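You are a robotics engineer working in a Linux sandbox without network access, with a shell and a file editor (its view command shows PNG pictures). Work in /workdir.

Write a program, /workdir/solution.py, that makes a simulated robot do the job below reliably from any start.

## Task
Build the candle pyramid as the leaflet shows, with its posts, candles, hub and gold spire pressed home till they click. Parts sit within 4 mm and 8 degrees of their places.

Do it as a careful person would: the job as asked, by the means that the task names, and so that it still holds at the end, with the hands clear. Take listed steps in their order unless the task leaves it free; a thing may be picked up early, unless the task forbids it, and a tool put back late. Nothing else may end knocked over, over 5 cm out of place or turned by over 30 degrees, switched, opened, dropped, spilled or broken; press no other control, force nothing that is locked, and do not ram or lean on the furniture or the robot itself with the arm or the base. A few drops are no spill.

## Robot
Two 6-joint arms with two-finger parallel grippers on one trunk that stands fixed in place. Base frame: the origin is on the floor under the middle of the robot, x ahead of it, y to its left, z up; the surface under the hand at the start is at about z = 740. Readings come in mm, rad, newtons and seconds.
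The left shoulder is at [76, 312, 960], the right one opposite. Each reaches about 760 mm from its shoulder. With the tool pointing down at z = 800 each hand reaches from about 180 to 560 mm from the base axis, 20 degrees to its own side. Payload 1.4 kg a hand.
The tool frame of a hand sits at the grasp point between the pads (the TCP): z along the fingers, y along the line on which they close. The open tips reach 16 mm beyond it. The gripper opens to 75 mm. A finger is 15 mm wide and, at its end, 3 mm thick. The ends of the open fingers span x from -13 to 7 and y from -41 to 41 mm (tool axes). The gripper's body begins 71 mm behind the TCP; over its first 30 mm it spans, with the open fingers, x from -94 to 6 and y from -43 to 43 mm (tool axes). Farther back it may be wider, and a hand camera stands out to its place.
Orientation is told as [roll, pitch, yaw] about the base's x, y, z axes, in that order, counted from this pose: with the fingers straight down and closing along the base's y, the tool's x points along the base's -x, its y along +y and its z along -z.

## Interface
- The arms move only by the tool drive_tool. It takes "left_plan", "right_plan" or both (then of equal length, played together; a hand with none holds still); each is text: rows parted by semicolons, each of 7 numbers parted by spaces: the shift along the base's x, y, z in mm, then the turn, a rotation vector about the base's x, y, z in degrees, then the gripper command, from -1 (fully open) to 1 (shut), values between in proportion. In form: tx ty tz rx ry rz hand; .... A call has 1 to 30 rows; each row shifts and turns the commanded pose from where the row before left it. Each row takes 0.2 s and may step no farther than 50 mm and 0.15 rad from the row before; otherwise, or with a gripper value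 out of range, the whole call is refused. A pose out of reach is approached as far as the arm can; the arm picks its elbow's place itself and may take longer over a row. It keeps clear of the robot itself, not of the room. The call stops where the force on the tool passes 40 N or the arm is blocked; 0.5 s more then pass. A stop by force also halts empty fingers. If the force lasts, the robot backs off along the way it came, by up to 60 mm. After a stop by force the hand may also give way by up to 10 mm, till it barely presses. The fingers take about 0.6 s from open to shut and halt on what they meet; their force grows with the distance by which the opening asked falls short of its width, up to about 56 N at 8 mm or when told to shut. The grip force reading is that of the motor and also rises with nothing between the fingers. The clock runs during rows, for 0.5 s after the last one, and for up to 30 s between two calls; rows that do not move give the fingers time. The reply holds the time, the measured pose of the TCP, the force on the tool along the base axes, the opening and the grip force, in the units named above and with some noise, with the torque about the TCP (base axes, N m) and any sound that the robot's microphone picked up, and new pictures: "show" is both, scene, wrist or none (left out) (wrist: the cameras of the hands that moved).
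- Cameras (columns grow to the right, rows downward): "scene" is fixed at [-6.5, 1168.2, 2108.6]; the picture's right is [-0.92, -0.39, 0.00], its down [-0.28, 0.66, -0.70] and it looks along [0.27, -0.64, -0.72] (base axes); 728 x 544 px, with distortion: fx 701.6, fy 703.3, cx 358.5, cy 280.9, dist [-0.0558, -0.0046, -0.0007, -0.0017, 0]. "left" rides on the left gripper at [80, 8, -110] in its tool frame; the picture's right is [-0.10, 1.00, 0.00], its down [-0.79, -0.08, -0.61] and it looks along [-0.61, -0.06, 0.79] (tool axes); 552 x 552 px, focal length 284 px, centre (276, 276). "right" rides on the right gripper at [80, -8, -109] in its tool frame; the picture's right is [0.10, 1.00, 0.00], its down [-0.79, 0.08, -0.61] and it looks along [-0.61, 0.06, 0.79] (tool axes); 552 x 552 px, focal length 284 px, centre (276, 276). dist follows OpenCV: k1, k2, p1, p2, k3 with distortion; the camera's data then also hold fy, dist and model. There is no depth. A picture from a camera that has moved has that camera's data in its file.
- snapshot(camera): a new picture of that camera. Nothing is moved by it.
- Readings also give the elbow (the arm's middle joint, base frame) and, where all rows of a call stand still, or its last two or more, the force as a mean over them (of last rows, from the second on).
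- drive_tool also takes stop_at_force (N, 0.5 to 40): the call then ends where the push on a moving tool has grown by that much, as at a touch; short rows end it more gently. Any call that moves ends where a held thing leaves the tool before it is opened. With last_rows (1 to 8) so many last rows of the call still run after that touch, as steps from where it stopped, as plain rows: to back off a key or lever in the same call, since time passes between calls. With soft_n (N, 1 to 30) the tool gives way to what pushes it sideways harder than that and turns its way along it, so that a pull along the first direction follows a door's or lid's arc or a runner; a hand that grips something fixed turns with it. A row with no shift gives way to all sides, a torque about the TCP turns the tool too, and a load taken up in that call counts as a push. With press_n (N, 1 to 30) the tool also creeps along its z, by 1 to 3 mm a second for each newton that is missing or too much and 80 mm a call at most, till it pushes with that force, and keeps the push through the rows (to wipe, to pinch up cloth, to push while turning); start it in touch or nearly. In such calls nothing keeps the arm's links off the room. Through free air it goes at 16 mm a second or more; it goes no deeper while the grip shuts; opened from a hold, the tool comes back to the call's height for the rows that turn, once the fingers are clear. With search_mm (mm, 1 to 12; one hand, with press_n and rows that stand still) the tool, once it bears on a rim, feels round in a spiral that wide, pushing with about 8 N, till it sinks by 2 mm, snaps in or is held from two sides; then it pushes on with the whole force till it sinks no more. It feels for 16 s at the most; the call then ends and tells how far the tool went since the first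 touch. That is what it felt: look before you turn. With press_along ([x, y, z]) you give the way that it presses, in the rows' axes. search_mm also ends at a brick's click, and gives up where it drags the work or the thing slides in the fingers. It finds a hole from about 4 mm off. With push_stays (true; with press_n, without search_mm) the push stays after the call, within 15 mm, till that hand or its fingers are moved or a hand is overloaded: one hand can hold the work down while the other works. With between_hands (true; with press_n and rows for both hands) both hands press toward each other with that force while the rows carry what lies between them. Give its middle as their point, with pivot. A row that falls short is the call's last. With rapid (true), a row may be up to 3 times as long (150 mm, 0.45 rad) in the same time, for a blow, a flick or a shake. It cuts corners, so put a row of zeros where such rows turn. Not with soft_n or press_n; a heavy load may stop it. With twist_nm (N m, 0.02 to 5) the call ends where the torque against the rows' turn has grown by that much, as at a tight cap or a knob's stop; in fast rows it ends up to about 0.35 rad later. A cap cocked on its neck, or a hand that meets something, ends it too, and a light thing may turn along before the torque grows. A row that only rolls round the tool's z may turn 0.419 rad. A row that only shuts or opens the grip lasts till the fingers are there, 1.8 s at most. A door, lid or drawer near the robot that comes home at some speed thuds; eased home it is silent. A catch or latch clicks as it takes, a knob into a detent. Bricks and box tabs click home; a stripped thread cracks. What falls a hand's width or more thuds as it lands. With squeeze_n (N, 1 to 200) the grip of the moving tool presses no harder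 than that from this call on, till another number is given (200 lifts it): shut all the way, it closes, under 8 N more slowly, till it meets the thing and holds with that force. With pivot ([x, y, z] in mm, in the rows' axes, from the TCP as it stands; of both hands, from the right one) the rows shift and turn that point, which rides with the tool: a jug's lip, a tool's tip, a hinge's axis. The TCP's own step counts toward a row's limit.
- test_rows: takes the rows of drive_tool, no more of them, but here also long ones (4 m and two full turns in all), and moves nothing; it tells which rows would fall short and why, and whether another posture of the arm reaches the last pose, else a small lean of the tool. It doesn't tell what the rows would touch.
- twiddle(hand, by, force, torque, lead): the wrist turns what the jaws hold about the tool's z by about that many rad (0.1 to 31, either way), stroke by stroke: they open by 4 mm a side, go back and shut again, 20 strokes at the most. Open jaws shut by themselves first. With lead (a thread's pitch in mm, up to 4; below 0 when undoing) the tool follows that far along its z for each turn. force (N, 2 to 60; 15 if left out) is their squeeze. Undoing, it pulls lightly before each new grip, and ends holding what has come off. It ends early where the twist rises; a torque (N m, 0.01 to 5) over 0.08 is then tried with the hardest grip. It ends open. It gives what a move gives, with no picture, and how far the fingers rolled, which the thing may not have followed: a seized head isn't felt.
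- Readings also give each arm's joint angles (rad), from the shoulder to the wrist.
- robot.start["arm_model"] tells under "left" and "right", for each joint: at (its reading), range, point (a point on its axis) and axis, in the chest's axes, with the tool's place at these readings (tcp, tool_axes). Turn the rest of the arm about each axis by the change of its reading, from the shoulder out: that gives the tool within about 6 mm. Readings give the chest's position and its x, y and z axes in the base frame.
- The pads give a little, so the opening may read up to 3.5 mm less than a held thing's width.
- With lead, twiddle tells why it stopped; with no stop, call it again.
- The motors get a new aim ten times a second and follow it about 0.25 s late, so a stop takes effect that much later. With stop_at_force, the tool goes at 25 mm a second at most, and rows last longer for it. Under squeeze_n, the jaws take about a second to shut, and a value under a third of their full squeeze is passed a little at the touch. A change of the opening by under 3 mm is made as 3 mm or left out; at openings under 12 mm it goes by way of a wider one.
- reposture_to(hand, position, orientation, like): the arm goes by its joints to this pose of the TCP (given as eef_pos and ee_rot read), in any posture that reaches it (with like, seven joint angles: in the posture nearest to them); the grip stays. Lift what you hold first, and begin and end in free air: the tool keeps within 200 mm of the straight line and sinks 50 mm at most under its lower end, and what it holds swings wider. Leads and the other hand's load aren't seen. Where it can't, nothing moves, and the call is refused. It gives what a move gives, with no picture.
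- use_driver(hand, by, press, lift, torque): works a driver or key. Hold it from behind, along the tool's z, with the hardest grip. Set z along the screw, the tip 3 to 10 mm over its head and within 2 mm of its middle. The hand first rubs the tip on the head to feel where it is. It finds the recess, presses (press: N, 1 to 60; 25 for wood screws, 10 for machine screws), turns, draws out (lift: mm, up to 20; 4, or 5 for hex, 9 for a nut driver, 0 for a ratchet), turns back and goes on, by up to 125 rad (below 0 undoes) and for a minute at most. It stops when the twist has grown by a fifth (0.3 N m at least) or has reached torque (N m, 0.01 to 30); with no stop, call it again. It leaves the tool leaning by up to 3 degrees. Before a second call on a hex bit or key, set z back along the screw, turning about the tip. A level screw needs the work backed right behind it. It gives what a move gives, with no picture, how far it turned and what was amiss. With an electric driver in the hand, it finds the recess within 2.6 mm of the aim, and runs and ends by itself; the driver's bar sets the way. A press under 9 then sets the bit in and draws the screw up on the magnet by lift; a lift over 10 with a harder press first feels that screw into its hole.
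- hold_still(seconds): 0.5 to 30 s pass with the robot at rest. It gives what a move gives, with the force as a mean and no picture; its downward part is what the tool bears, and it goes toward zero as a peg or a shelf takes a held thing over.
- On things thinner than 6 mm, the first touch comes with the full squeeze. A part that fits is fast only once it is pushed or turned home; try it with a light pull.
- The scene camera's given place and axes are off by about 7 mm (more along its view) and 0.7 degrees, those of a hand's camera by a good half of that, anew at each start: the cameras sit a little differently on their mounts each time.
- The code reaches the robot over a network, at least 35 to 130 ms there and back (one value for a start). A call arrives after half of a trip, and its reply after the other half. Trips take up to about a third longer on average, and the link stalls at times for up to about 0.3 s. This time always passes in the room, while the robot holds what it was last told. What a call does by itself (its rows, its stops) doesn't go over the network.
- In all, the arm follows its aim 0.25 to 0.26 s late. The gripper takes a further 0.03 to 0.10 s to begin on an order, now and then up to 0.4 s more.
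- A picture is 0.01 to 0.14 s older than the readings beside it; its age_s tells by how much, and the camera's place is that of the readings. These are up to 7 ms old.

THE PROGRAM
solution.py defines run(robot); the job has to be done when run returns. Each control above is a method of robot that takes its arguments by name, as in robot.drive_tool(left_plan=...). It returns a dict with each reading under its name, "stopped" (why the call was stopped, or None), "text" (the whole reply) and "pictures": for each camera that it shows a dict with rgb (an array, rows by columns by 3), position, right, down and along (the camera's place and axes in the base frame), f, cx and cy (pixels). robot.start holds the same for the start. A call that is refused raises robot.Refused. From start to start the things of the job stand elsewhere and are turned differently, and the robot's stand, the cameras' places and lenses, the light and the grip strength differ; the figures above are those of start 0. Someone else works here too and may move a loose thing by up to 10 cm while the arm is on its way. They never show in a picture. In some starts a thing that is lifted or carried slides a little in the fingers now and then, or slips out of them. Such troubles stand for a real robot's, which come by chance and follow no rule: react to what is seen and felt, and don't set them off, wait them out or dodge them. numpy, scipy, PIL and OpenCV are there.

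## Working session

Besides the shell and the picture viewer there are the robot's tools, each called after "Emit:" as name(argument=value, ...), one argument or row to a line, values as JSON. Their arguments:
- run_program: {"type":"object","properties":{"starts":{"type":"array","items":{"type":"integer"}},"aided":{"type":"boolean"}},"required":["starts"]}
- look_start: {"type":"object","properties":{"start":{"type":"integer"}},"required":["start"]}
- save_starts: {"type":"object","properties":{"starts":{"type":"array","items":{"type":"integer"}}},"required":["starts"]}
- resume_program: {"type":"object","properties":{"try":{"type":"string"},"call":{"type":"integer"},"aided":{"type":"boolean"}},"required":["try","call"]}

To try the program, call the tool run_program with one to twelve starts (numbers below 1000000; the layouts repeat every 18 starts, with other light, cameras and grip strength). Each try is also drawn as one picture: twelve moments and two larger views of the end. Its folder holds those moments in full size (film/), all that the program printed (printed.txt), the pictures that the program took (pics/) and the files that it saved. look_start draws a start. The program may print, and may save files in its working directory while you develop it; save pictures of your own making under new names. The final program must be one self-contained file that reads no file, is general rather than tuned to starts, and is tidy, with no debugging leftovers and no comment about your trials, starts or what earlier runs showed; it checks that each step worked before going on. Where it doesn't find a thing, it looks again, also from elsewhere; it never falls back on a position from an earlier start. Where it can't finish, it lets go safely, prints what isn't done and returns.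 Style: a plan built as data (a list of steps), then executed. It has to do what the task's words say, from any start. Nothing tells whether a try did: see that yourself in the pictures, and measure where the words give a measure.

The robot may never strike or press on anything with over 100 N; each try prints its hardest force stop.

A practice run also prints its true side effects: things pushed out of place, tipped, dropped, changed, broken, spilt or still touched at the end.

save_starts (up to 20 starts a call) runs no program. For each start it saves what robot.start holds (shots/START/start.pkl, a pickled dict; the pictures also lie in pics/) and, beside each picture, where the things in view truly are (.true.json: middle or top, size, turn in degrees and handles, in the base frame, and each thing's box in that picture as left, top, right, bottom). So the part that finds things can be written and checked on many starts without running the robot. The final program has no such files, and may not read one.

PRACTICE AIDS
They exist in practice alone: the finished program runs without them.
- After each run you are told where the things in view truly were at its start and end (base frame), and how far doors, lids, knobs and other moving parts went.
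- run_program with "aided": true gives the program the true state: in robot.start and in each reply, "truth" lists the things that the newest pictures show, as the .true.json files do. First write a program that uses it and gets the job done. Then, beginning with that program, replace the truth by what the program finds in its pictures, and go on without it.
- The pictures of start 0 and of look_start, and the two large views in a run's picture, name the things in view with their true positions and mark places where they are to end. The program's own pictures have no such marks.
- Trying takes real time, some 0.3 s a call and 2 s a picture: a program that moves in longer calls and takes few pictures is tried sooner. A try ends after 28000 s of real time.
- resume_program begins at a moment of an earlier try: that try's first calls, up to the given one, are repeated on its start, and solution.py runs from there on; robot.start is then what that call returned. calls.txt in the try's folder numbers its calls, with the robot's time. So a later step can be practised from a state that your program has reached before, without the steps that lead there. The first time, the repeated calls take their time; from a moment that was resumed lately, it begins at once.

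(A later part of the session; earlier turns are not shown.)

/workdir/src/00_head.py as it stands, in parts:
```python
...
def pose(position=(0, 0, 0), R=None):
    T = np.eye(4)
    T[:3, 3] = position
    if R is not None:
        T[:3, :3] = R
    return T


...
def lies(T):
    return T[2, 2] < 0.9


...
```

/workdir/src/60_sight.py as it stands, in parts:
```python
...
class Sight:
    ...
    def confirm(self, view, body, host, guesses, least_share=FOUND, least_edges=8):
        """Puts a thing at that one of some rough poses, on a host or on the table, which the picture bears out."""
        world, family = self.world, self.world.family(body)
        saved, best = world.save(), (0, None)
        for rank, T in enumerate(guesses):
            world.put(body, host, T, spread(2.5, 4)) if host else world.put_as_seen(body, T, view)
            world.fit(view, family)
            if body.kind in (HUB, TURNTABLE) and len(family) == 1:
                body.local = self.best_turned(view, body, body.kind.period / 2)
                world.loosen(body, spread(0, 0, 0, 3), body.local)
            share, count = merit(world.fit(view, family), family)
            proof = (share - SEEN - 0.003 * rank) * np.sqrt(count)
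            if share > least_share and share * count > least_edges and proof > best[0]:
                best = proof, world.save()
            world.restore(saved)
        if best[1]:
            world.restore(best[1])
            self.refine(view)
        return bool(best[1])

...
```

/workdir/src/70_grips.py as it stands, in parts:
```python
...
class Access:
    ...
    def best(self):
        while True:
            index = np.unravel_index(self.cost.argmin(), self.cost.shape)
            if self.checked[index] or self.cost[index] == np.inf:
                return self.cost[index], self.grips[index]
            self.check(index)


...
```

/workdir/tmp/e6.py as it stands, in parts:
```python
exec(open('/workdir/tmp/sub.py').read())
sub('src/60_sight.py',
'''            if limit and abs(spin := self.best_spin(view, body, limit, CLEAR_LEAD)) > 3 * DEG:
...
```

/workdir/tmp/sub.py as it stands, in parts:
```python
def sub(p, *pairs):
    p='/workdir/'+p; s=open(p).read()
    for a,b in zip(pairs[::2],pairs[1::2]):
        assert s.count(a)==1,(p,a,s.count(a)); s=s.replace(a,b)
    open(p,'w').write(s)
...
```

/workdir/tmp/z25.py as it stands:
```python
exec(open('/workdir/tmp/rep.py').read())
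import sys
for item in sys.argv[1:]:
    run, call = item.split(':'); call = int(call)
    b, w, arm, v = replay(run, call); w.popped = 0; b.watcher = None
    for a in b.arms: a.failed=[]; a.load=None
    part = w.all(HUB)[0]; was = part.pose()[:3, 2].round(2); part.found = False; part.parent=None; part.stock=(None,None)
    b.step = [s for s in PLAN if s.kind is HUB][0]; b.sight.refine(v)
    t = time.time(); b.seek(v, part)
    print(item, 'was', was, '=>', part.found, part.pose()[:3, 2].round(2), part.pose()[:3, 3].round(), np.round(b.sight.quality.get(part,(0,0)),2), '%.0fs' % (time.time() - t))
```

```bash
cd /workdir; cat > tmp/e7.py <<'EOF'
exec(open('/workdir/tmp/sub.py').read())
sub('src/60_sight.py',
'''            if share > least_share and share * count > least_edges and proof > best[0]:''',
'''            afloat = host is None and lies(T) and not lies(body.pose())
            if share > least_share and share * count > least_edges and proof > best[0] and not afloat:''')
EOF
python3 tmp/e7.py; python3 tmp/z25.py 035_start414:66 035_start417:60 035_start415:61  > tmp/o1.txt 2>&1 & python3 tmp/z25.py 034_start423:408 034_start423:422 033_start405:470 > tmp/o2.txt 2>&1; wait; cat tmp/o1.txt tmp/o2.txt; awk 'length > 130 {print FILENAME": "length}' src/*.py | sort | uniq -c | head -30; cat src/15_colours.py src/30_view.py
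```

```text
035_start414:66 was [ 0.72 -0.69 -0.01] => True [-0.72  0.69 -0.01] [ 632. -312.  769.] [  0.85 159.  ] 13s
035_start417:60 was [0. 0. 1.] => True [ 0. -0.  1.] [ 550. -149.  740.] [ 0.78 91.  ] 8s
035_start415:61 was [0. 0. 1.] => True [ 0.27  0.04 -0.96] [ 592. -106.  771.] [ 0.86 68.  ] 9s
034_start423:408 was [0. 0. 1.] => True [ 0. -0.  1.] [ 543. -227.  740.] [  0.81 109.  ] 9s
034_start423:422 was [0. 0. 1.] => True [ 0. -0.  1.] [ 541. -228.  740.] [  0.82 121.  ] 11s
033_start405:470 was [0. 0. 1.] => True [ 0. -0.  1.] [ 539. -293.  740.] [  0.83 113.  ] 9s
      1 src/20_shapes.py: 136
      1 src/20_shapes.py: 143
      1 src/50_world.py: 132
      1 src/55_find.py: 139
      1 src/60_sight.py: 131
      1 src/70_grips.py: 131
      1 src/70_grips.py: 133
      1 src/75_seat.py: 133


# For each material: weight, mean and spread of its usual (redness, yellowness, brightness) in light and shade.
COLOURS = {
    ROOM: [(0.6, (0.04, 0.02, -0.3), (0.08, 0.08, 0.6)), (0.4, (0.25, 0.27, -0.2), (0.25, 0.25, 0.6))],
    CLOTH: [(0.9, (0.0, 0.0, -0.05), (0.03, 0.035, 0.27)), (0.12, (0.2, 0.2, -0.2), (0.35, 0.35, 0.7))],
    WALNUT: [(0.5, (0.31, 0.22, -0.35), (0.05, 0.06, 0.2)), (0.45, (0.37, 0.29, -0.8), (0.06, 0.07, 0.45)),
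             (0.08, (0.13, 0.07, 0.0), (0.07, 0.06, 0.35))],
    CHERRY: [(0.6, (0.44, 0.38, -0.25), (0.05, 0.07, 0.2)), (0.4, (0.52, 0.5, -0.9), (0.07, 0.09, 0.35))],
    MAPLE: [(0.5, (0.16, 0.28, 0.19), (0.05, 0.06, 0.18)), (0.45, (0.28, 0.39, -0.35), (0.06, 0.07, 0.27)),
            (0.05, (0.08, 0.12, 0.45), (0.05, 0.06, 0.15)), (0.08, (0.06, 0.04, 0.43), (0.04, 0.04, 0.14))],
    BRASS: [(0.55, (0.35, 0.81, -0.4), (0.1, 0.2, 0.38)), (0.45, (0.59, 1.44, -1.2), (0.11, 0.26, 0.35))],
    RED: [(0.5, (0.85, 0.09, -0.6), (0.24, 0.06, 0.4)), (0.5, (1.23, 0.17, -1.04), (0.1, 0.08, 0.26))],
    GREEN: [(1.0, (-0.42, 0.48, -0.89), (0.08, 0.09, 0.27))],
    WHITE: [(0.75, (0.07, 0.05, 0.39), (0.03, 0.04, 0.15)), (0.25, (0.09, 0.1, -0.2), (0.04, 0.05, 0.3))],
    HOLE: [(0.7, (0.4, 0.3, -1.75), (0.18, 0.18, 0.45)), (0.3, (1.38, 0.12, -2.0), (0.25, 0.1, 0.35))],
    STEEL: [(0.5, (0.12, 0.08, -0.2), (0.08, 0.08, 0.45)), (0.5, (0.37, 0.35, -0.86), (0.08, 0.13, 0.25))],
    GRIPPER: [(0.65, (0.09, 0.06, -1.04), (0.05, 0.05, 0.28)), (0.35, (0.06, 0.03, -0.4), (0.04, 0.05, 0.5))],
}

# ---------------------------------------------------------------- pictures

def colour_space(rgb, cloth):
    """Redness, yellowness and brightness, each as a logarithm and relative to the table cloth."""
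    r, g, b = np.moveaxis(np.log((rgb + 10.0) / (cloth + 10.0), dtype=np.float32), -1, 0)
    return np.stack([r - g, g - b, (r + 2 * g + b) / 4], -1)


def likeness(colours, material):
    """The density of these colours on things of that material."""
    total = 0.0
    for weight, mean, width in COLOURS[material]:
        z = (colours - np.float32(mean)) / np.float32(width)
        total = total + float(weight / np.prod(width) / 14) * (1 + np.einsum("...i,...i", z, z) / 6) ** -4.5
    return total


class View:
    """A picture and the lens that took it. The camera's pose is passed in, as it is refined."""

    def __init__(self, picture):
        self.rgb = picture["rgb"].astype(np.float32)
        self.focal = np.array([picture["f"], picture.get("fy", picture["f"])])
        self.centre = np.array([picture["cx"], picture["cy"]]) - 0.5
        self.bend = picture.get("dist", (0.0, 0.0))[:2]
        self.size = np.array(self.rgb.shape[1::-1])
        u, _, vt = np.linalg.svd(np.c_[picture["right"], picture["down"], picture["along"]])
        self.pose = pose(picture["position"], u @ vt)
        self.cloth = np.array([135.0, 145.0, 150.0], np.float32)
        self.layout = []

    def project(self, points):
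        local = (points - self.pose[:3, 3]) @ self.pose[:3, :3]
        flat = local[..., :2] / np.maximum(local[..., 2:], 1.0)
        if self.bend[0]:
            r2 = np.minimum((flat ** 2).sum(-1, keepdims=True), 1.5)
            flat = flat * (1 + self.bend[0] * r2 + self.bend[1] * r2 ** 2)
        return flat * self.focal + self.centre, local[..., 2]

    def inside(self, pixels, margin=2):
        return ((pixels > margin) & (pixels < self.size - 1 - margin)).all(-1)

    def rays(self, pixels):
        flat = (pixels - self.centre) / self.focal
        return np.c_[flat, np.ones(len(flat))] @ self.pose[:3, :3].T

    def sample(self, pixels):
        pixels = pixels.astype(np.float32)
        return cv2.remap(self.rgb, pixels[..., 0], pixels[..., 1], cv2.INTER_CUBIC, borderMode=cv2.BORDER_REPLICATE).clip(0)

    def arrange(self, solids):
        """Notes where each piece of these (solid, pose) pairs falls in the picture."""
        self.layout = []
        for solid, T in solids:
            pixels, depth = self.project(carry(T, solid.corners))
            low, high = pixels.min(1), pixels.max(1)
            shows = (depth.max(1) > 5) & (high > 0).all(1) & (low < self.size).all(1)
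            if shows.any():
                eye = carry(inverse(T), self.pose[:3, 3])
                planes = solid.planes[shows]
                heights = planes[..., :3] @ eye + planes[..., 3]
                normals = planes[..., :3] @ T[:3, :3].T
                self.layout.append((low[shows], high[shows], normals, heights, solid.materials[shows]))
        self.layout = [np.concatenate(column).astype(np.float32) for column in zip(*self.layout)]

    def cast(self, pixels):
        """Depth, material and surface normal of what the model shows at these pixels."""
        rays, eye = self.rays(pixels), self.pose[:3, 3]
        depth = np.where(rays[:, 2] < -1e-3, (TABLE - eye[2]) / np.minimum(rays[:, 2], -1e-3), 1e5)
        spot = eye + rays * depth[:, None]
        on_cloth = (np.abs(spot[:, 0] - 480) < 190) & (np.abs(spot[:, 1]) < 560)
        material, facing = np.where(on_cloth, CLOTH, ROOM), np.tile(UP, (len(rays), 1))
        if self.layout:
            low, high, normals, heights, materials = self.layout
            u, v = pixels[:, :1], pixels[:, 1:]
            ray, piece = np.nonzero((u > low[:, 0]) & (u < high[:, 0]) & (v > low[:, 1]) & (v < high[:, 1]))
            slope = np.einsum("nkj,nj->nk", normals[piece], rays[ray].astype(np.float32))
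            crossing = -heights[piece] / np.where(np.abs(slope) < 1e-7, 1e-7, slope)
            fronts = np.where(slope <= -1e-7, crossing, 0)
            enter, leave = fronts.max(1), np.where(slope > -1e-7, crossing, np.inf).min(1)
            hits = np.flatnonzero((enter < leave) & (enter < depth[ray]))
            hits = hits[np.argsort(-enter[hits])]
            depth[ray[hits]], material[ray[hits]] = enter[hits], materials[piece[hits]]
            facing[ray[hits]] = normals[piece[hits], fronts[hits].argmax(1)]
        return depth, material, facing

    def balance(self):
        """Takes the cloth's colour from where the model shows bare table."""
        grid = np.mgrid[8:self.size[0] - 8:14, 8:self.size[1] - 8:14].reshape(2, -1).T
        colours = self.rgb[grid[:, 1], grid[:, 0]][self.cast(grid.astype(float))[1] == CLOTH]
        colours = colours[(colours[:, 2] > 0.92 * colours[:, 0]) & (colours[:, 1] > 70) & (colours[:, 2] < 235)]
        if len(colours) > 20:
            self.cloth = np.median(colours, 0)

    def outline(self, solid, T):
        """The solid's visible edge points, their pixels and normals, and the materials on both sides."""
        points, tangents = solid.edges(carry(inverse(T), self.pose[:3, 3]))
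        points, tangents = carry(T, points), tangents @ T[:3, :3].T
        pixels, depth = self.project(points)
        along = self.project(points + tangents)[0] - pixels
        keep = self.inside(pixels, 4) & (depth > 20) & (np.linalg.norm(along, axis=1) * depth > 0.2 * self.focal[0])
        keep = np.flatnonzero(keep)
        keep = keep[np.unique((pixels[keep] // 2.5) @ (1, 1000), return_index=True)[1]]
        points, pixels, depth, normals = points[keep], pixels[keep], depth[keep], unit(along[keep])[:, ::-1] * (1, -1)
        near, material, facing = self.cast(np.vstack([pixels + k * normals for k in (-0.6, 0.6, -2.2, 2.2)]))
        near, material, facing = near.reshape(4, -1), material.reshape(4, -1), facing.reshape(4, -1, 3)
        shows, plain = material[0] != material[1], material[:2] == material[2:]
        if solid.angular:
            shows |= (facing[0] * facing[1]).sum(1) < 0.5
            plain &= (facing[:2] * facing[2:]).sum(2) > 0.7
        keep = shows & plain.all(0) & (np.abs(near[:2].min(0) - depth) < 2.5 + 0.012 * depth)
        return points[keep], pixels[keep], normals[keep], material[:2, keep].T

    def edge_scores(self, pixels, normals, materials, reach):
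        """How much each spot along each normal, in half pixels, looks like the expected edge."""
        offsets = np.arange(-reach - 3, reach + 3.1, 0.5)
        line = pixels[:, None] + offsets[:, None] * normals[:, None]
        aside = 0.7 * normals[:, None, ::-1] * (1, -1)
        rgb = (self.sample(line + aside) + self.sample(line - aside)) / 2
        colours = colour_space(rgb, self.cloth)
        like = np.empty((2,) + colours.shape[:2], np.float32)
        for side in (0, 1):
            for material in np.unique(materials[:, side]):
                rows = materials[:, side] == material
                like[side, rows] = likeness(colours[rows], material)
        share = like / (like + like[::-1] * (materials[:, :1] != materials[:, 1:]) + 0.01)
        count = len(offsets) - 12
        before = sum(share[0, :, k:k + count] for k in (0, 1, 2, 3)) / 4
        after = sum(share[1, :, k:k + count] for k in (9, 10, 11, 12)) / 4
        step = np.linalg.norm(rgb[:, 2:] - rgb[:, :-2], axis=-1)
        left, middle, right = (step[:, k:k + count] for k in (4, 5, 6))
        crest = (middle >= left) & (middle > right)
        exact = offsets[6:-6] + 0.25 * (right - left) / np.maximum(2 * middle - left - right, 1e-3) * crest
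        return exact, crest * before * after * middle / (middle + 10)

    def edge_jacobian(self, points, normals):
        """Pixels that each edge point goes along its normal for a mm along each base axis."""
        local = (points - self.pose[:3, 3]) @ self.pose[:3, :3]
        scaled = normals * self.focal / local[:, 2:]
        return np.c_[scaled, -(scaled * local[:, :2]).sum(1) / local[:, 2]] @ self.pose[:3, :3].T


def pick_edges(offsets, scores, expected, spread):
    """For each line the likeliest edge near the expected offset, and how far to trust it."""
    odds = scores / (1 + ((offsets - expected[:, None]) / spread[:, None]) ** 2 / 3) ** 2
    best = odds.argmax(1)
    rows = np.arange(len(best))
    return offsets[rows, best], odds[rows, best] / (odds.sum(1) + 0.08)
```

```bash
cd /workdir && cat mk.sh && wc -l src/*.py && awk 'length>130{print FILENAME": "FNR": "length}' src/*.py
```

```text
#!/bin/bash
# mk.sh N [extra] : development build that does N steps
cd /workdir; cat src/*.py tmp/dev.py > solution.py; echo "STEPS = ${1:-99}" >> solution.py; echo "$2" >> solution.py; python -m py_compile solution.py; rm -rf __pycache__
   110 src/00_head.py
   108 src/10_solid.py
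    19 src/15_colours.py
   131 src/20_shapes.py
   150 src/30_view.py
   141 src/40_arm.py
   213 src/50_world.py
    58 src/55_find.py
   218 src/60_sight.py
   201 src/65_moves.py
    98 src/70_grips.py
   137 src/75_seat.py
   521 src/80_build.py
    33 src/90_plan.py
    30 src/95_run.py
  2168 total
src/20_shapes.py: 104: 136
src/20_shapes.py: 110: 143
src/50_world.py: 193: 132
src/55_find.py: 30: 139
src/60_sight.py: 103: 131
src/70_grips.py: 17: 131
src/70_grips.py: 72: 133
src/75_seat.py: 92: 133
```

```bash
cd /workdir && cat src/00_head.py src/10_solid.py src/15_colours.py src/20_shapes.py
```

```text
"""Builds the candle pyramid of the leaflet with two arms.

Every part is a small solid model that is fitted to the edges in the hand cameras' pictures. One
Kalman filter holds the places of all parts and the errors of both arms. The job is the list PLAN:
each step finds its part, picks it, sets it in its seat and checks that it sits.
Lengths are in mm, angles in rad unless a name says otherwise, poses are 4 x 4 matrices.
"""
import re
from contextlib import suppress
from functools import cache

import cv2
import numpy as np
from scipy.linalg import block_diag
from scipy.spatial import ConvexHull, cKDTree

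TABLE = 740.0
UP = np.array([0.0, 0.0, 1.0])
DEG = np.pi / 180
HANDS = ("left", "right")
OTHER_HAND = {"left": "right", "right": "left"}


# ---------------------------------------------------------------- poses

def turn(vector):
    return cv2.Rodrigues(np.asarray(vector, float))[0]


def turn_vector(R):
    skew = np.array([R[2, 1] - R[1, 2], R[0, 2] - R[2, 0], R[1, 0] - R[0, 1]]) / 2
    sine, cosine = np.linalg.norm(skew), (np.trace(R) - 1) / 2
    if sine < 1e-6:
        return skew if cosine > 0 else cv2.Rodrigues(np.array(R))[0].ravel()
    return skew * np.arctan2(sine, cosine) / sine


def pose(position=(0, 0, 0), R=None):
    T = np.eye(4)
    T[:3, 3] = position
    if R is not None:
        T[:3, :3] = R
    return T


def at(x, y, z, yaw=0.0):
    return pose((x, y, z), turn(UP * yaw))


def inverse(T):
    return pose(-T[:3, :3].T @ T[:3, 3], T[:3, :3].T)


def carry(T, points):
    return np.asarray(points, float) @ T[:3, :3].T + T[:3, 3]


def shifted(T, shift):
    return pose(T[:3, 3] + shift, T[:3, :3])


def nudge(six):
    """The pose of a small shift (first three) and turn (last three)."""
    return pose(six[:3], turn(six[3:]))


def gap_between(A, B):
    """Shift and turn from pose A to pose B, in the base frame's axes."""
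    return np.r_[B[:3, 3] - A[:3, 3], turn_vector(B[:3, :3] @ A[:3, :3].T)]


def moved(T, six):
    return pose(T[:3, 3] + six[:3], turn(six[3:]) @ T[:3, :3])


def adjoint(T):
    """Takes a small shift and turn, told in the frame T, to the frame that T is told in."""
    R = T[:3, :3]
    return np.block([[R, np.cross(T[:3, 3], R.T).T], [np.zeros((3, 3)), R]])


def tool_at(position, pitch, yaw=0.0, roll=0.0):
    """A tool pose; with no pitch the fingers point down, with a negative one forward."""
    return pose(position, turn(UP * yaw) @ turn((0, pitch, 0)) @ turn((roll, 0, 0)) @ np.diag([-1.0, 1.0, -1.0]))


def bearing(way):
    return np.arctan2(way[1], way[0])


def heading(T):
    return bearing(T[:2, 0])


def lies(T):
    return T[2, 2] < 0.9


def wrap(angle, period=2 * np.pi):
    return (angle + period / 2) % period - period / 2


def ring(radius, count, first=0.0):
    angles = first + 2 * np.pi * np.arange(count) / count
    return radius * np.c_[np.cos(angles), np.sin(angles)]


def unit(vectors):
    return vectors / np.maximum(np.linalg.norm(vectors, axis=-1, keepdims=True), 1e-9)


# ---------------------------------------------------------------- solid models

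ROOM, CLOTH, WALNUT, CHERRY, MAPLE, BRASS, RED, GREEN, WHITE, HOLE, STEEL, GRIPPER = range(12)
FACES = 26


class Solid:
    """Convex pieces that rays are cast at, with points along the edges that may show in a picture.

    On an angular solid the creases between its own faces show, too.
    """

    def __init__(self, angular=False):
        self.angular, self.volume = angular, 0.0
        self.planes, self.corners, self.materials = [], [], []
        self.points, self.tangents, self.cones, self.skin = [], [], [], []

    def piece(self, material, corners):
        corners = np.asarray(corners, float)
        hull = ConvexHull(corners)
        planes = np.unique(hull.equations.round(5), axis=0)
        self.skin += list(corners[hull.simplices])
        self.volume += hull.volume
        self.planes.append(planes[np.arange(FACES) % len(planes)])
        low, high = corners.min(0), corners.max(0)
        self.corners.append([np.where([k & 1, k & 2, k & 4], high, low) for k in range(8)])
        self.materials.append(material)
        return self

    def line(self, a, b):
        a, b = np.asarray(a, float), np.asarray(b, float)
        length = np.linalg.norm(b - a)
        count = int(max(2, round(length / (2.5 if length < 40 else 5))))
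        self.points += [a + (b - a) * (k + 0.5) / count for k in range(count)]
        self.tangents += [(b - a) / length] * count

    def slab(self, material, bottom, top):
        """A convex body between two like outlines."""
        self.piece(material, np.vstack([bottom, top]))
        for k in range(len(bottom)):
            self.line(bottom[k - 1], bottom[k])
            self.line(top[k - 1], top[k])
            if np.linalg.norm(np.subtract(top[k], bottom[k])) > 4:
                self.line(bottom[k], top[k])
        return self

    def prism(self, material, outline, low, high, place=np.eye(4)):
        bottom, top = (carry(place, np.c_[outline, [z] * len(outline)]) for z in (low, high))
        return self.slab(material, bottom, top)

    def block(self, material, x, y, z, place=np.eye(4)):
        outline = [(x[0], y[0]), (x[1], y[0]), (x[1], y[1]), (x[0], y[1])]
        return self.prism(material, outline, z[0], z[1], place)

    def lathe(self, material, profile, centre=(0, 0)):
        """A turned body; the profile lists (height, radius) from below."""
        middle = np.r_[centre, 0.0]
        for (z0, r0), (z1, r1) in zip(profile, profile[1:]):
            if z1 <= z0:
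                continue
            sides = 24 if max(r0, r1) > 14 else 12
            rims = [np.c_[ring(r * (1 + 3.3 / sides ** 2), sides), [z] * sides] for z, r in ((z0, r0), (z1, r1))]
            self.piece(material, np.vstack(rims) + middle)
            count = int(max(1, round((z1 - z0) / 2.5)))
            if z1 - z0 > 1.4:
                self.cones += [(*centre, z0 + (z1 - z0) * s, r0 + (r1 - r0) * s, (r1 - r0) / (z1 - z0))
                               for s in (np.arange(count) + 0.5) / count]
        for z, r in profile:
            around = ring(1.0, int(np.clip(2.4 * r, 10, 64)))
            self.points += list(middle + np.c_[r * around, [z] * len(around)])
            self.tangents += list(np.c_[-around[:, 1], around[:, 0], 0 * around[:, 0]])
        return self

    def hole(self, radius, height, centre=(0, 0)):
        return self.lathe(HOLE, [(height - 0.1, radius), (height + 0.05, radius)], centre)

    def slot(self, place):
        return self.block(HOLE, (-5.2, 5.2), (-2.65, 2.65), (-0.1, 0.05), place)

    def done(self, grain=3.0):
        """Packs the lists, and covers the surface with points about a grain apart."""
        for name in ("planes", "corners", "materials", "points", "tangents", "cones"):
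            setattr(self, name, np.array(getattr(self, name)))
        skin = []
        for a, b, c in self.skin:
            count = int(max(np.linalg.norm([b - a, c - b, a - c], axis=1)) / grain * 1.5) + 1
            high, low = np.tril_indices(count + 1)
            skin.append(a + np.outer(high / count, b - a) + np.outer(low / count, c - b))
        skin = np.vstack(skin)
        self.skin = skin[np.unique((skin // grain) @ (1, 1e3, 1e6), return_index=True)[1]]
        return self

    def edges(self, eye):
        """Points and directions of the sharp edges and of the outlines as seen from the eye."""
        if not len(self.cones):
            return self.points, self.tangents
        x, y, z, r, slope = self.cones.T
        toward = np.arctan2(eye[1] - y, eye[0] - x)
        cosine = (r + slope * (eye[2] - z)) / np.hypot(eye[0] - x, eye[1] - y)
        points, tangents = [self.points], [self.tangents]
        for side in (1, -1):
            angle = toward + side * np.arccos(np.clip(cosine, -1, 1))
            c, s, shows = np.cos(angle), np.sin(angle), np.abs(cosine) < 1
            points.append(np.c_[x + r * c, y + r * s, z][shows])
            tangents.append(unit(np.c_[slope * c, slope * s, np.ones_like(c)])[shows])
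        return np.vstack(points), np.vstack(tangents)



# For each material: weight, mean and spread of its usual (redness, yellowness, brightness) in light and shade.
COLOURS = {
    ROOM: [(0.6, (0.04, 0.02, -0.3), (0.08, 0.08, 0.6)), (0.4, (0.25, 0.27, -0.2), (0.25, 0.25, 0.6))],
    CLOTH: [(0.9, (0.0, 0.0, -0.05), (0.03, 0.035, 0.27)), (0.12, (0.2, 0.2, -0.2), (0.35, 0.35, 0.7))],
    WALNUT: [(0.5, (0.31, 0.22, -0.35), (0.05, 0.06, 0.2)), (0.45, (0.37, 0.29, -0.8), (0.06, 0.07, 0.45)),
             (0.08, (0.13, 0.07, 0.0), (0.07, 0.06, 0.35))],
    CHERRY: [(0.6, (0.44, 0.38, -0.25), (0.05, 0.07, 0.2)), (0.4, (0.52, 0.5, -0.9), (0.07, 0.09, 0.35))],
    MAPLE: [(0.5, (0.16, 0.28, 0.19), (0.05, 0.06, 0.18)), (0.45, (0.28, 0.39, -0.35), (0.06, 0.07, 0.27)),
            (0.05, (0.08, 0.12, 0.45), (0.05, 0.06, 0.15)), (0.08, (0.06, 0.04, 0.43), (0.04, 0.04, 0.14))],
    BRASS: [(0.55, (0.35, 0.81, -0.4), (0.1, 0.2, 0.38)), (0.45, (0.59, 1.44, -1.2), (0.11, 0.26, 0.35))],
    RED: [(0.5, (0.85, 0.09, -0.6), (0.24, 0.06, 0.4)), (0.5, (1.23, 0.17, -1.04), (0.1, 0.08, 0.26))],
    GREEN: [(1.0, (-0.42, 0.48, -0.89), (0.08, 0.09, 0.27))],
    WHITE: [(0.75, (0.07, 0.05, 0.39), (0.03, 0.04, 0.15)), (0.25, (0.09, 0.1, -0.2), (0.04, 0.05, 0.3))],
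    HOLE: [(0.7, (0.4, 0.3, -1.75), (0.18, 0.18, 0.45)), (0.3, (1.38, 0.12, -2.0), (0.25, 0.1, 0.35))],
    STEEL: [(0.5, (0.12, 0.08, -0.2), (0.08, 0.08, 0.45)), (0.5, (0.37, 0.35, -0.86), (0.08, 0.13, 0.25))],
    GRIPPER: [(0.65, (0.09, 0.06, -1.04), (0.05, 0.05, 0.28)), (0.35, (0.06, 0.03, -0.4), (0.04, 0.05, 0.5))],
}


# ---------------------------------------------------------------- the kit

BASE_TOP, WASHER_TOP, DISC_TOP, POST_TOP, SHAFT_TOP, HUB_TOP = 19.6, 22.8, 7.6, 125.8, 149.7, 23.6
HOLES, CUPS, PEGS = ring(66.2, 3), ring(88.0, 3, 60 * DEG), ring(31.0, 3, 60 * DEG)
SLOT, RACK_TOP, RACK_SIDES, RACK_SLOTS = 20.0, 23.6, (-18.1, 49.7), 46 * (np.arange(6) - 2.5)


def base_solid():
    solid = Solid().prism(WALNUT, ring(115, 6), 0, BASE_TOP)
    for hole, cup in zip(HOLES, CUPS):
        solid.hole(4.1, BASE_TOP, hole)
        solid.lathe(BRASS, [(BASE_TOP, 16.3), (21.2, 16.3), (21.2, 10.3), (32.5, 10.3)], cup)
    return solid.lathe(BRASS, [(BASE_TOP, 8), (WASHER_TOP, 8)]).lathe(STEEL, [(WASHER_TOP, 2.5), (62, 2.5), (64, 1)])


def turntable_solid():
    solid = Solid().lathe(WHITE, [(0, 46), (DISC_TOP, 46)])
    for peg in PEGS:
        solid.lathe(MAPLE, [(DISC_TOP, 2.3), (13.7, 2.3), (14.7, 1.3)], peg)
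    return solid.lathe(MAPLE, [(DISC_TOP, 8.9), (51.5, 8.9), (57.8, 6.1), (SHAFT_TOP, 6.1), (SHAFT_TOP, 3.9),
                               (161, 3.9), (162, 2.9)])


def crown_solid():
    solid = Solid()
    outline = [(0, 0), (11.7, -20.2), (69.7, -11.7), (78.2, -5.4), (78.2, 5.4), (69.7, 11.7), (11.7, 20.2)]
    for k, hole in enumerate(HOLES):
        solid.prism(WALNUT, outline, 0, 10, at(0, 0, 0, k * 120 * DEG)).hole(3.8, 10, hole)
    return solid.hole(7.4, 10)


def hub_solid():
    solid = Solid().lathe(RED, [(0, 28.6), (HUB_TOP, 28.6)]).lathe(MAPLE, [(HUB_TOP, 2.9), (31, 2.9), (32, 1.9)])
    for k in range(6):
        solid.slot(at(0, 0, HUB_TOP, k * 60 * DEG) @ at(SLOT, 0, 0))
    return solid.hole(4.0, 0.05)


def vane_solid():
    blade = [(16, -6.1), (74.5, -21), (85.7, -12), (85.7, 12), (74.5, 21), (16, 6.1)]
    solid = Solid(angular=True).block(MAPLE, (-5, 16.4), (-4.9, 4.9), (0, 15.3)).block(MAPLE, (-5, 5), (-2.2, 2.2), (-16.5, 0))
    return solid.prism(MAPLE, blade, -1, 1, pose((0, 0, 9.8), turn((34 * DEG, 0, 0))))


def vane_rack_solid():
    solid = Solid(angular=True).block(CHERRY, RACK_SIDES, (-137.7, 137.7), (0, RACK_TOP))
    for y in RACK_SLOTS:
        solid.slot(at(0, y, RACK_TOP))
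    return solid


def finger_solid(side):
    """A finger, by its cross sections: place along the tool, far and near edge, inner and outer face."""
    sections = [(16, -3.7, 6.5, 0, 2.8), (4, -14.8, 6.5, 0, 4.9), (-12, -29.2, 7, 0.8, 7.5), (-32, -46.7, 7, 1.9, 16),
                (-48, -52, 6.5, 1.5, 20), (-60, -94, 7, 2, 24), (-68, -94, 7, 2, 24)]
    rims = [np.array([(far, inner, z), (near, inner, z), (near, outer, z),
                      (far, inner + max(2, (outer - inner) * (0.6 if z > -50 else 1)), z)]) * (1, side, 1)
            for z, far, near, inner, outer in sections]
    solid = Solid()
    for k, pair in enumerate(zip(rims, rims[1:])):
        solid.slab(GRIPPER, *pair) if k < 3 else solid.piece(GRIPPER, np.vstack(pair))
    return solid


FINGERS = [finger_solid(side).done(4) for side in (1, -1)]
PALM = Solid().block(GRIPPER, (-80, 7), (-43, 43), (-88, -62)).lathe(GRIPPER, [(-260, 36), (-88, 30)], (-44, 0)).done(9)
CAMERA = Solid().block(GRIPPER, (66, 108), (-24, 24), (-142, -98)).block(GRIPPER, (0, 70), (-14, 14), (-142, -112)).done(8)


WOOD = 6e-6     # newtons per cubic mm


class Kind:
    """A kind of thing.

    period: the turn about its axis after which it looks the same (0: any turn)
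    holds: where the fingertips may lie on it, as (forward, height); each one costs a step more than the last
    width: across the fingers; headings: from how many sides it can be gripped
    pitches: between which forward leans of the fingers a push on its seat does not tip it in the grip
    rims: at which heights over its seat it may catch on its way down; play: how far aside it still goes in
    stroke: from how far over the first rim it has to come straight down
    floor: how far over its seat the fingers aim to bring it, before it is let go or pressed
    lean: by how much it is tipped forward, so that one edge of its foot goes in first
    click: whether it is pressed home; gentle: whether a drag on its seat would lever the posts out
    """

    def __init__(self, name, solid, period=0.0, holds=(), width=0.0, headings=36, step=0.2, pitches=(0, 180), rims=(0.0,),
                 play=0.9, stroke=11.0, floor=-1.0, lean=0.0, click=False, gentle=False):
        self.name, self.solid, self.period = name, solid.done(), period * DEG
        self.holds, self.step, self.width, self.headings, self.pitches = holds, step, width, headings, np.radians(pitches)
        self.rims, self.play, self.stroke, self.floor, self.lean = rims, play, stroke, floor, lean * DEG
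        self.click, self.gentle = click, gentle
        self.foot, self.weight = UP * solid.skin[:, 2].min(), WOOD * solid.volume
        self.stands, self.rolls = self.foot[2] > -1, headings > 3 and width > 0


BASE = Kind("base", base_solid(), 120)
POST_RACK = Kind("post rack", Solid().block(CHERRY, (-51.9, 51.9), (-80, 80), (0, 17.9)), 360)
VANE_RACK = Kind("vane rack", vane_rack_solid(), 360)
TURNTABLE = Kind("turntable", turntable_solid(), 120, [(0, 85), (0, 100), (0, 120)], 12, rims=[42])
FIR = Kind("fir", Solid().lathe(MAPLE, [(0, 10.1), (9.8, 10.1)]).lathe(
    GREEN, [(9.8, 11.9), (22.8, 7.1), (22.8, 10.1), (35.8, 5), (35.8, 7.7), (54, 0.6)]), 0, [(1, 4), (2, 16.5)], 23, step=1.6, rims=[7])
TOADSTOOL = Kind("toadstool", Solid().lathe(MAPLE, [(0, 10.1), (9.6, 10.1)]).lathe(WHITE, [(9.6, 7), (27.6, 5.6)]).lathe(
    RED, [(27.6, 12.5), (32.6, 11.3), (37.7, 7.8), (41, 1)]), 0, [(0, 17)], 25, rims=[7])
POST = Kind("post", Solid().lathe(MAPLE, [
    (-9, 2.9), (-8, 3.9), (0, 3.9), (0, 9), (16.7, 9), (23.3, 6.2), (49, 7.6), (99, 6.1), (108.7, 7.4), (POST_TOP, 7.4),
    (POST_TOP, 3), (136, 3), (137, 2)]), 0, [(0, 55), (0, 72), (0, 102)], 15, rims=[9], click=True)
CANDLE = Kind("candle", Solid().lathe(RED, [(0, 6.8), (63.7, 6.8), (70, 3)]).lathe(STEEL, [(70, 0.7), (78, 0.7)]), 0, [(0, 32), (0, 44)], 13.6,
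              rims=[11], click=True)
CROWN = Kind("crown plate", crown_solid(), 120, [(24, 1.5), (42, 1.5)], 34.5, 3, pitches=(33, 180), rims=[26.9, 11.2],
             stroke=21, floor=3, gentle=True)
HUB = Kind("hub", hub_solid(), 60, [(0, 5)], 57, pitches=(0, 53), rims=[12], floor=1.5, click=True, gentle=True)
VANE = Kind("vane", vane_solid(), 360, [(8.5, 3.5)], 10, 1, rims=[15.5], play=0.55, lean=5, gentle=True)
SPIRE = Kind("spire", Solid().lathe(BRASS, [
    (0, 7.6), (10.4, 7.6), (15, 4.4), (22, 7.6), (27.7, 7.9), (32.2, 5.2), (34.6, 2.9), (48.7, 1)]), 0, [(0, 19)], 15.6,
    rims=[9.5], floor=1.5, click=True, gentle=True)

# Where the open fingers can straddle a seated vane to turn the rotor; the degrees till they touch it, and till it follows.
STRADDLES = {Kind("vane", vane_solid(), 360, [(6, 6)], 10, 1): (7, 15),
             Kind("vane", vane_solid(), 360, [(-68, -5)], 35, 1): (2.5, 6.5)}

# A spot that the shut fingers press on, and where such spots lie on the crown plate: next to the posts.
SPOT = Kind("spot", Solid().lathe(WALNUT, [(-1, 1), (0, 1)]), 0, [(0, 0)])
OVER_POSTS = [at(*spot, 10) for spot in ring(56, 3)]

IN_SLOT = pose((0, 0, 1), turn((0, 2 * DEG, 0)))      # a vane stands a little proud of its slot, and droops
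RACKS = {POST_RACK: [(POST, at(30, y, 17.9)) for y in (-55, 0, 55)] + [(CANDLE, at(-30, y, 6)) for y in (-55, 0, 55)],
         VANE_RACK: [(VANE, at(0, y, RACK_TOP) @ IN_SLOT) for y in RACK_SLOTS]}
LOOSE = [BASE, VANE_RACK, POST_RACK, CROWN, TURNTABLE, HUB, FIR, FIR, TOADSTOOL, SPIRE]
```

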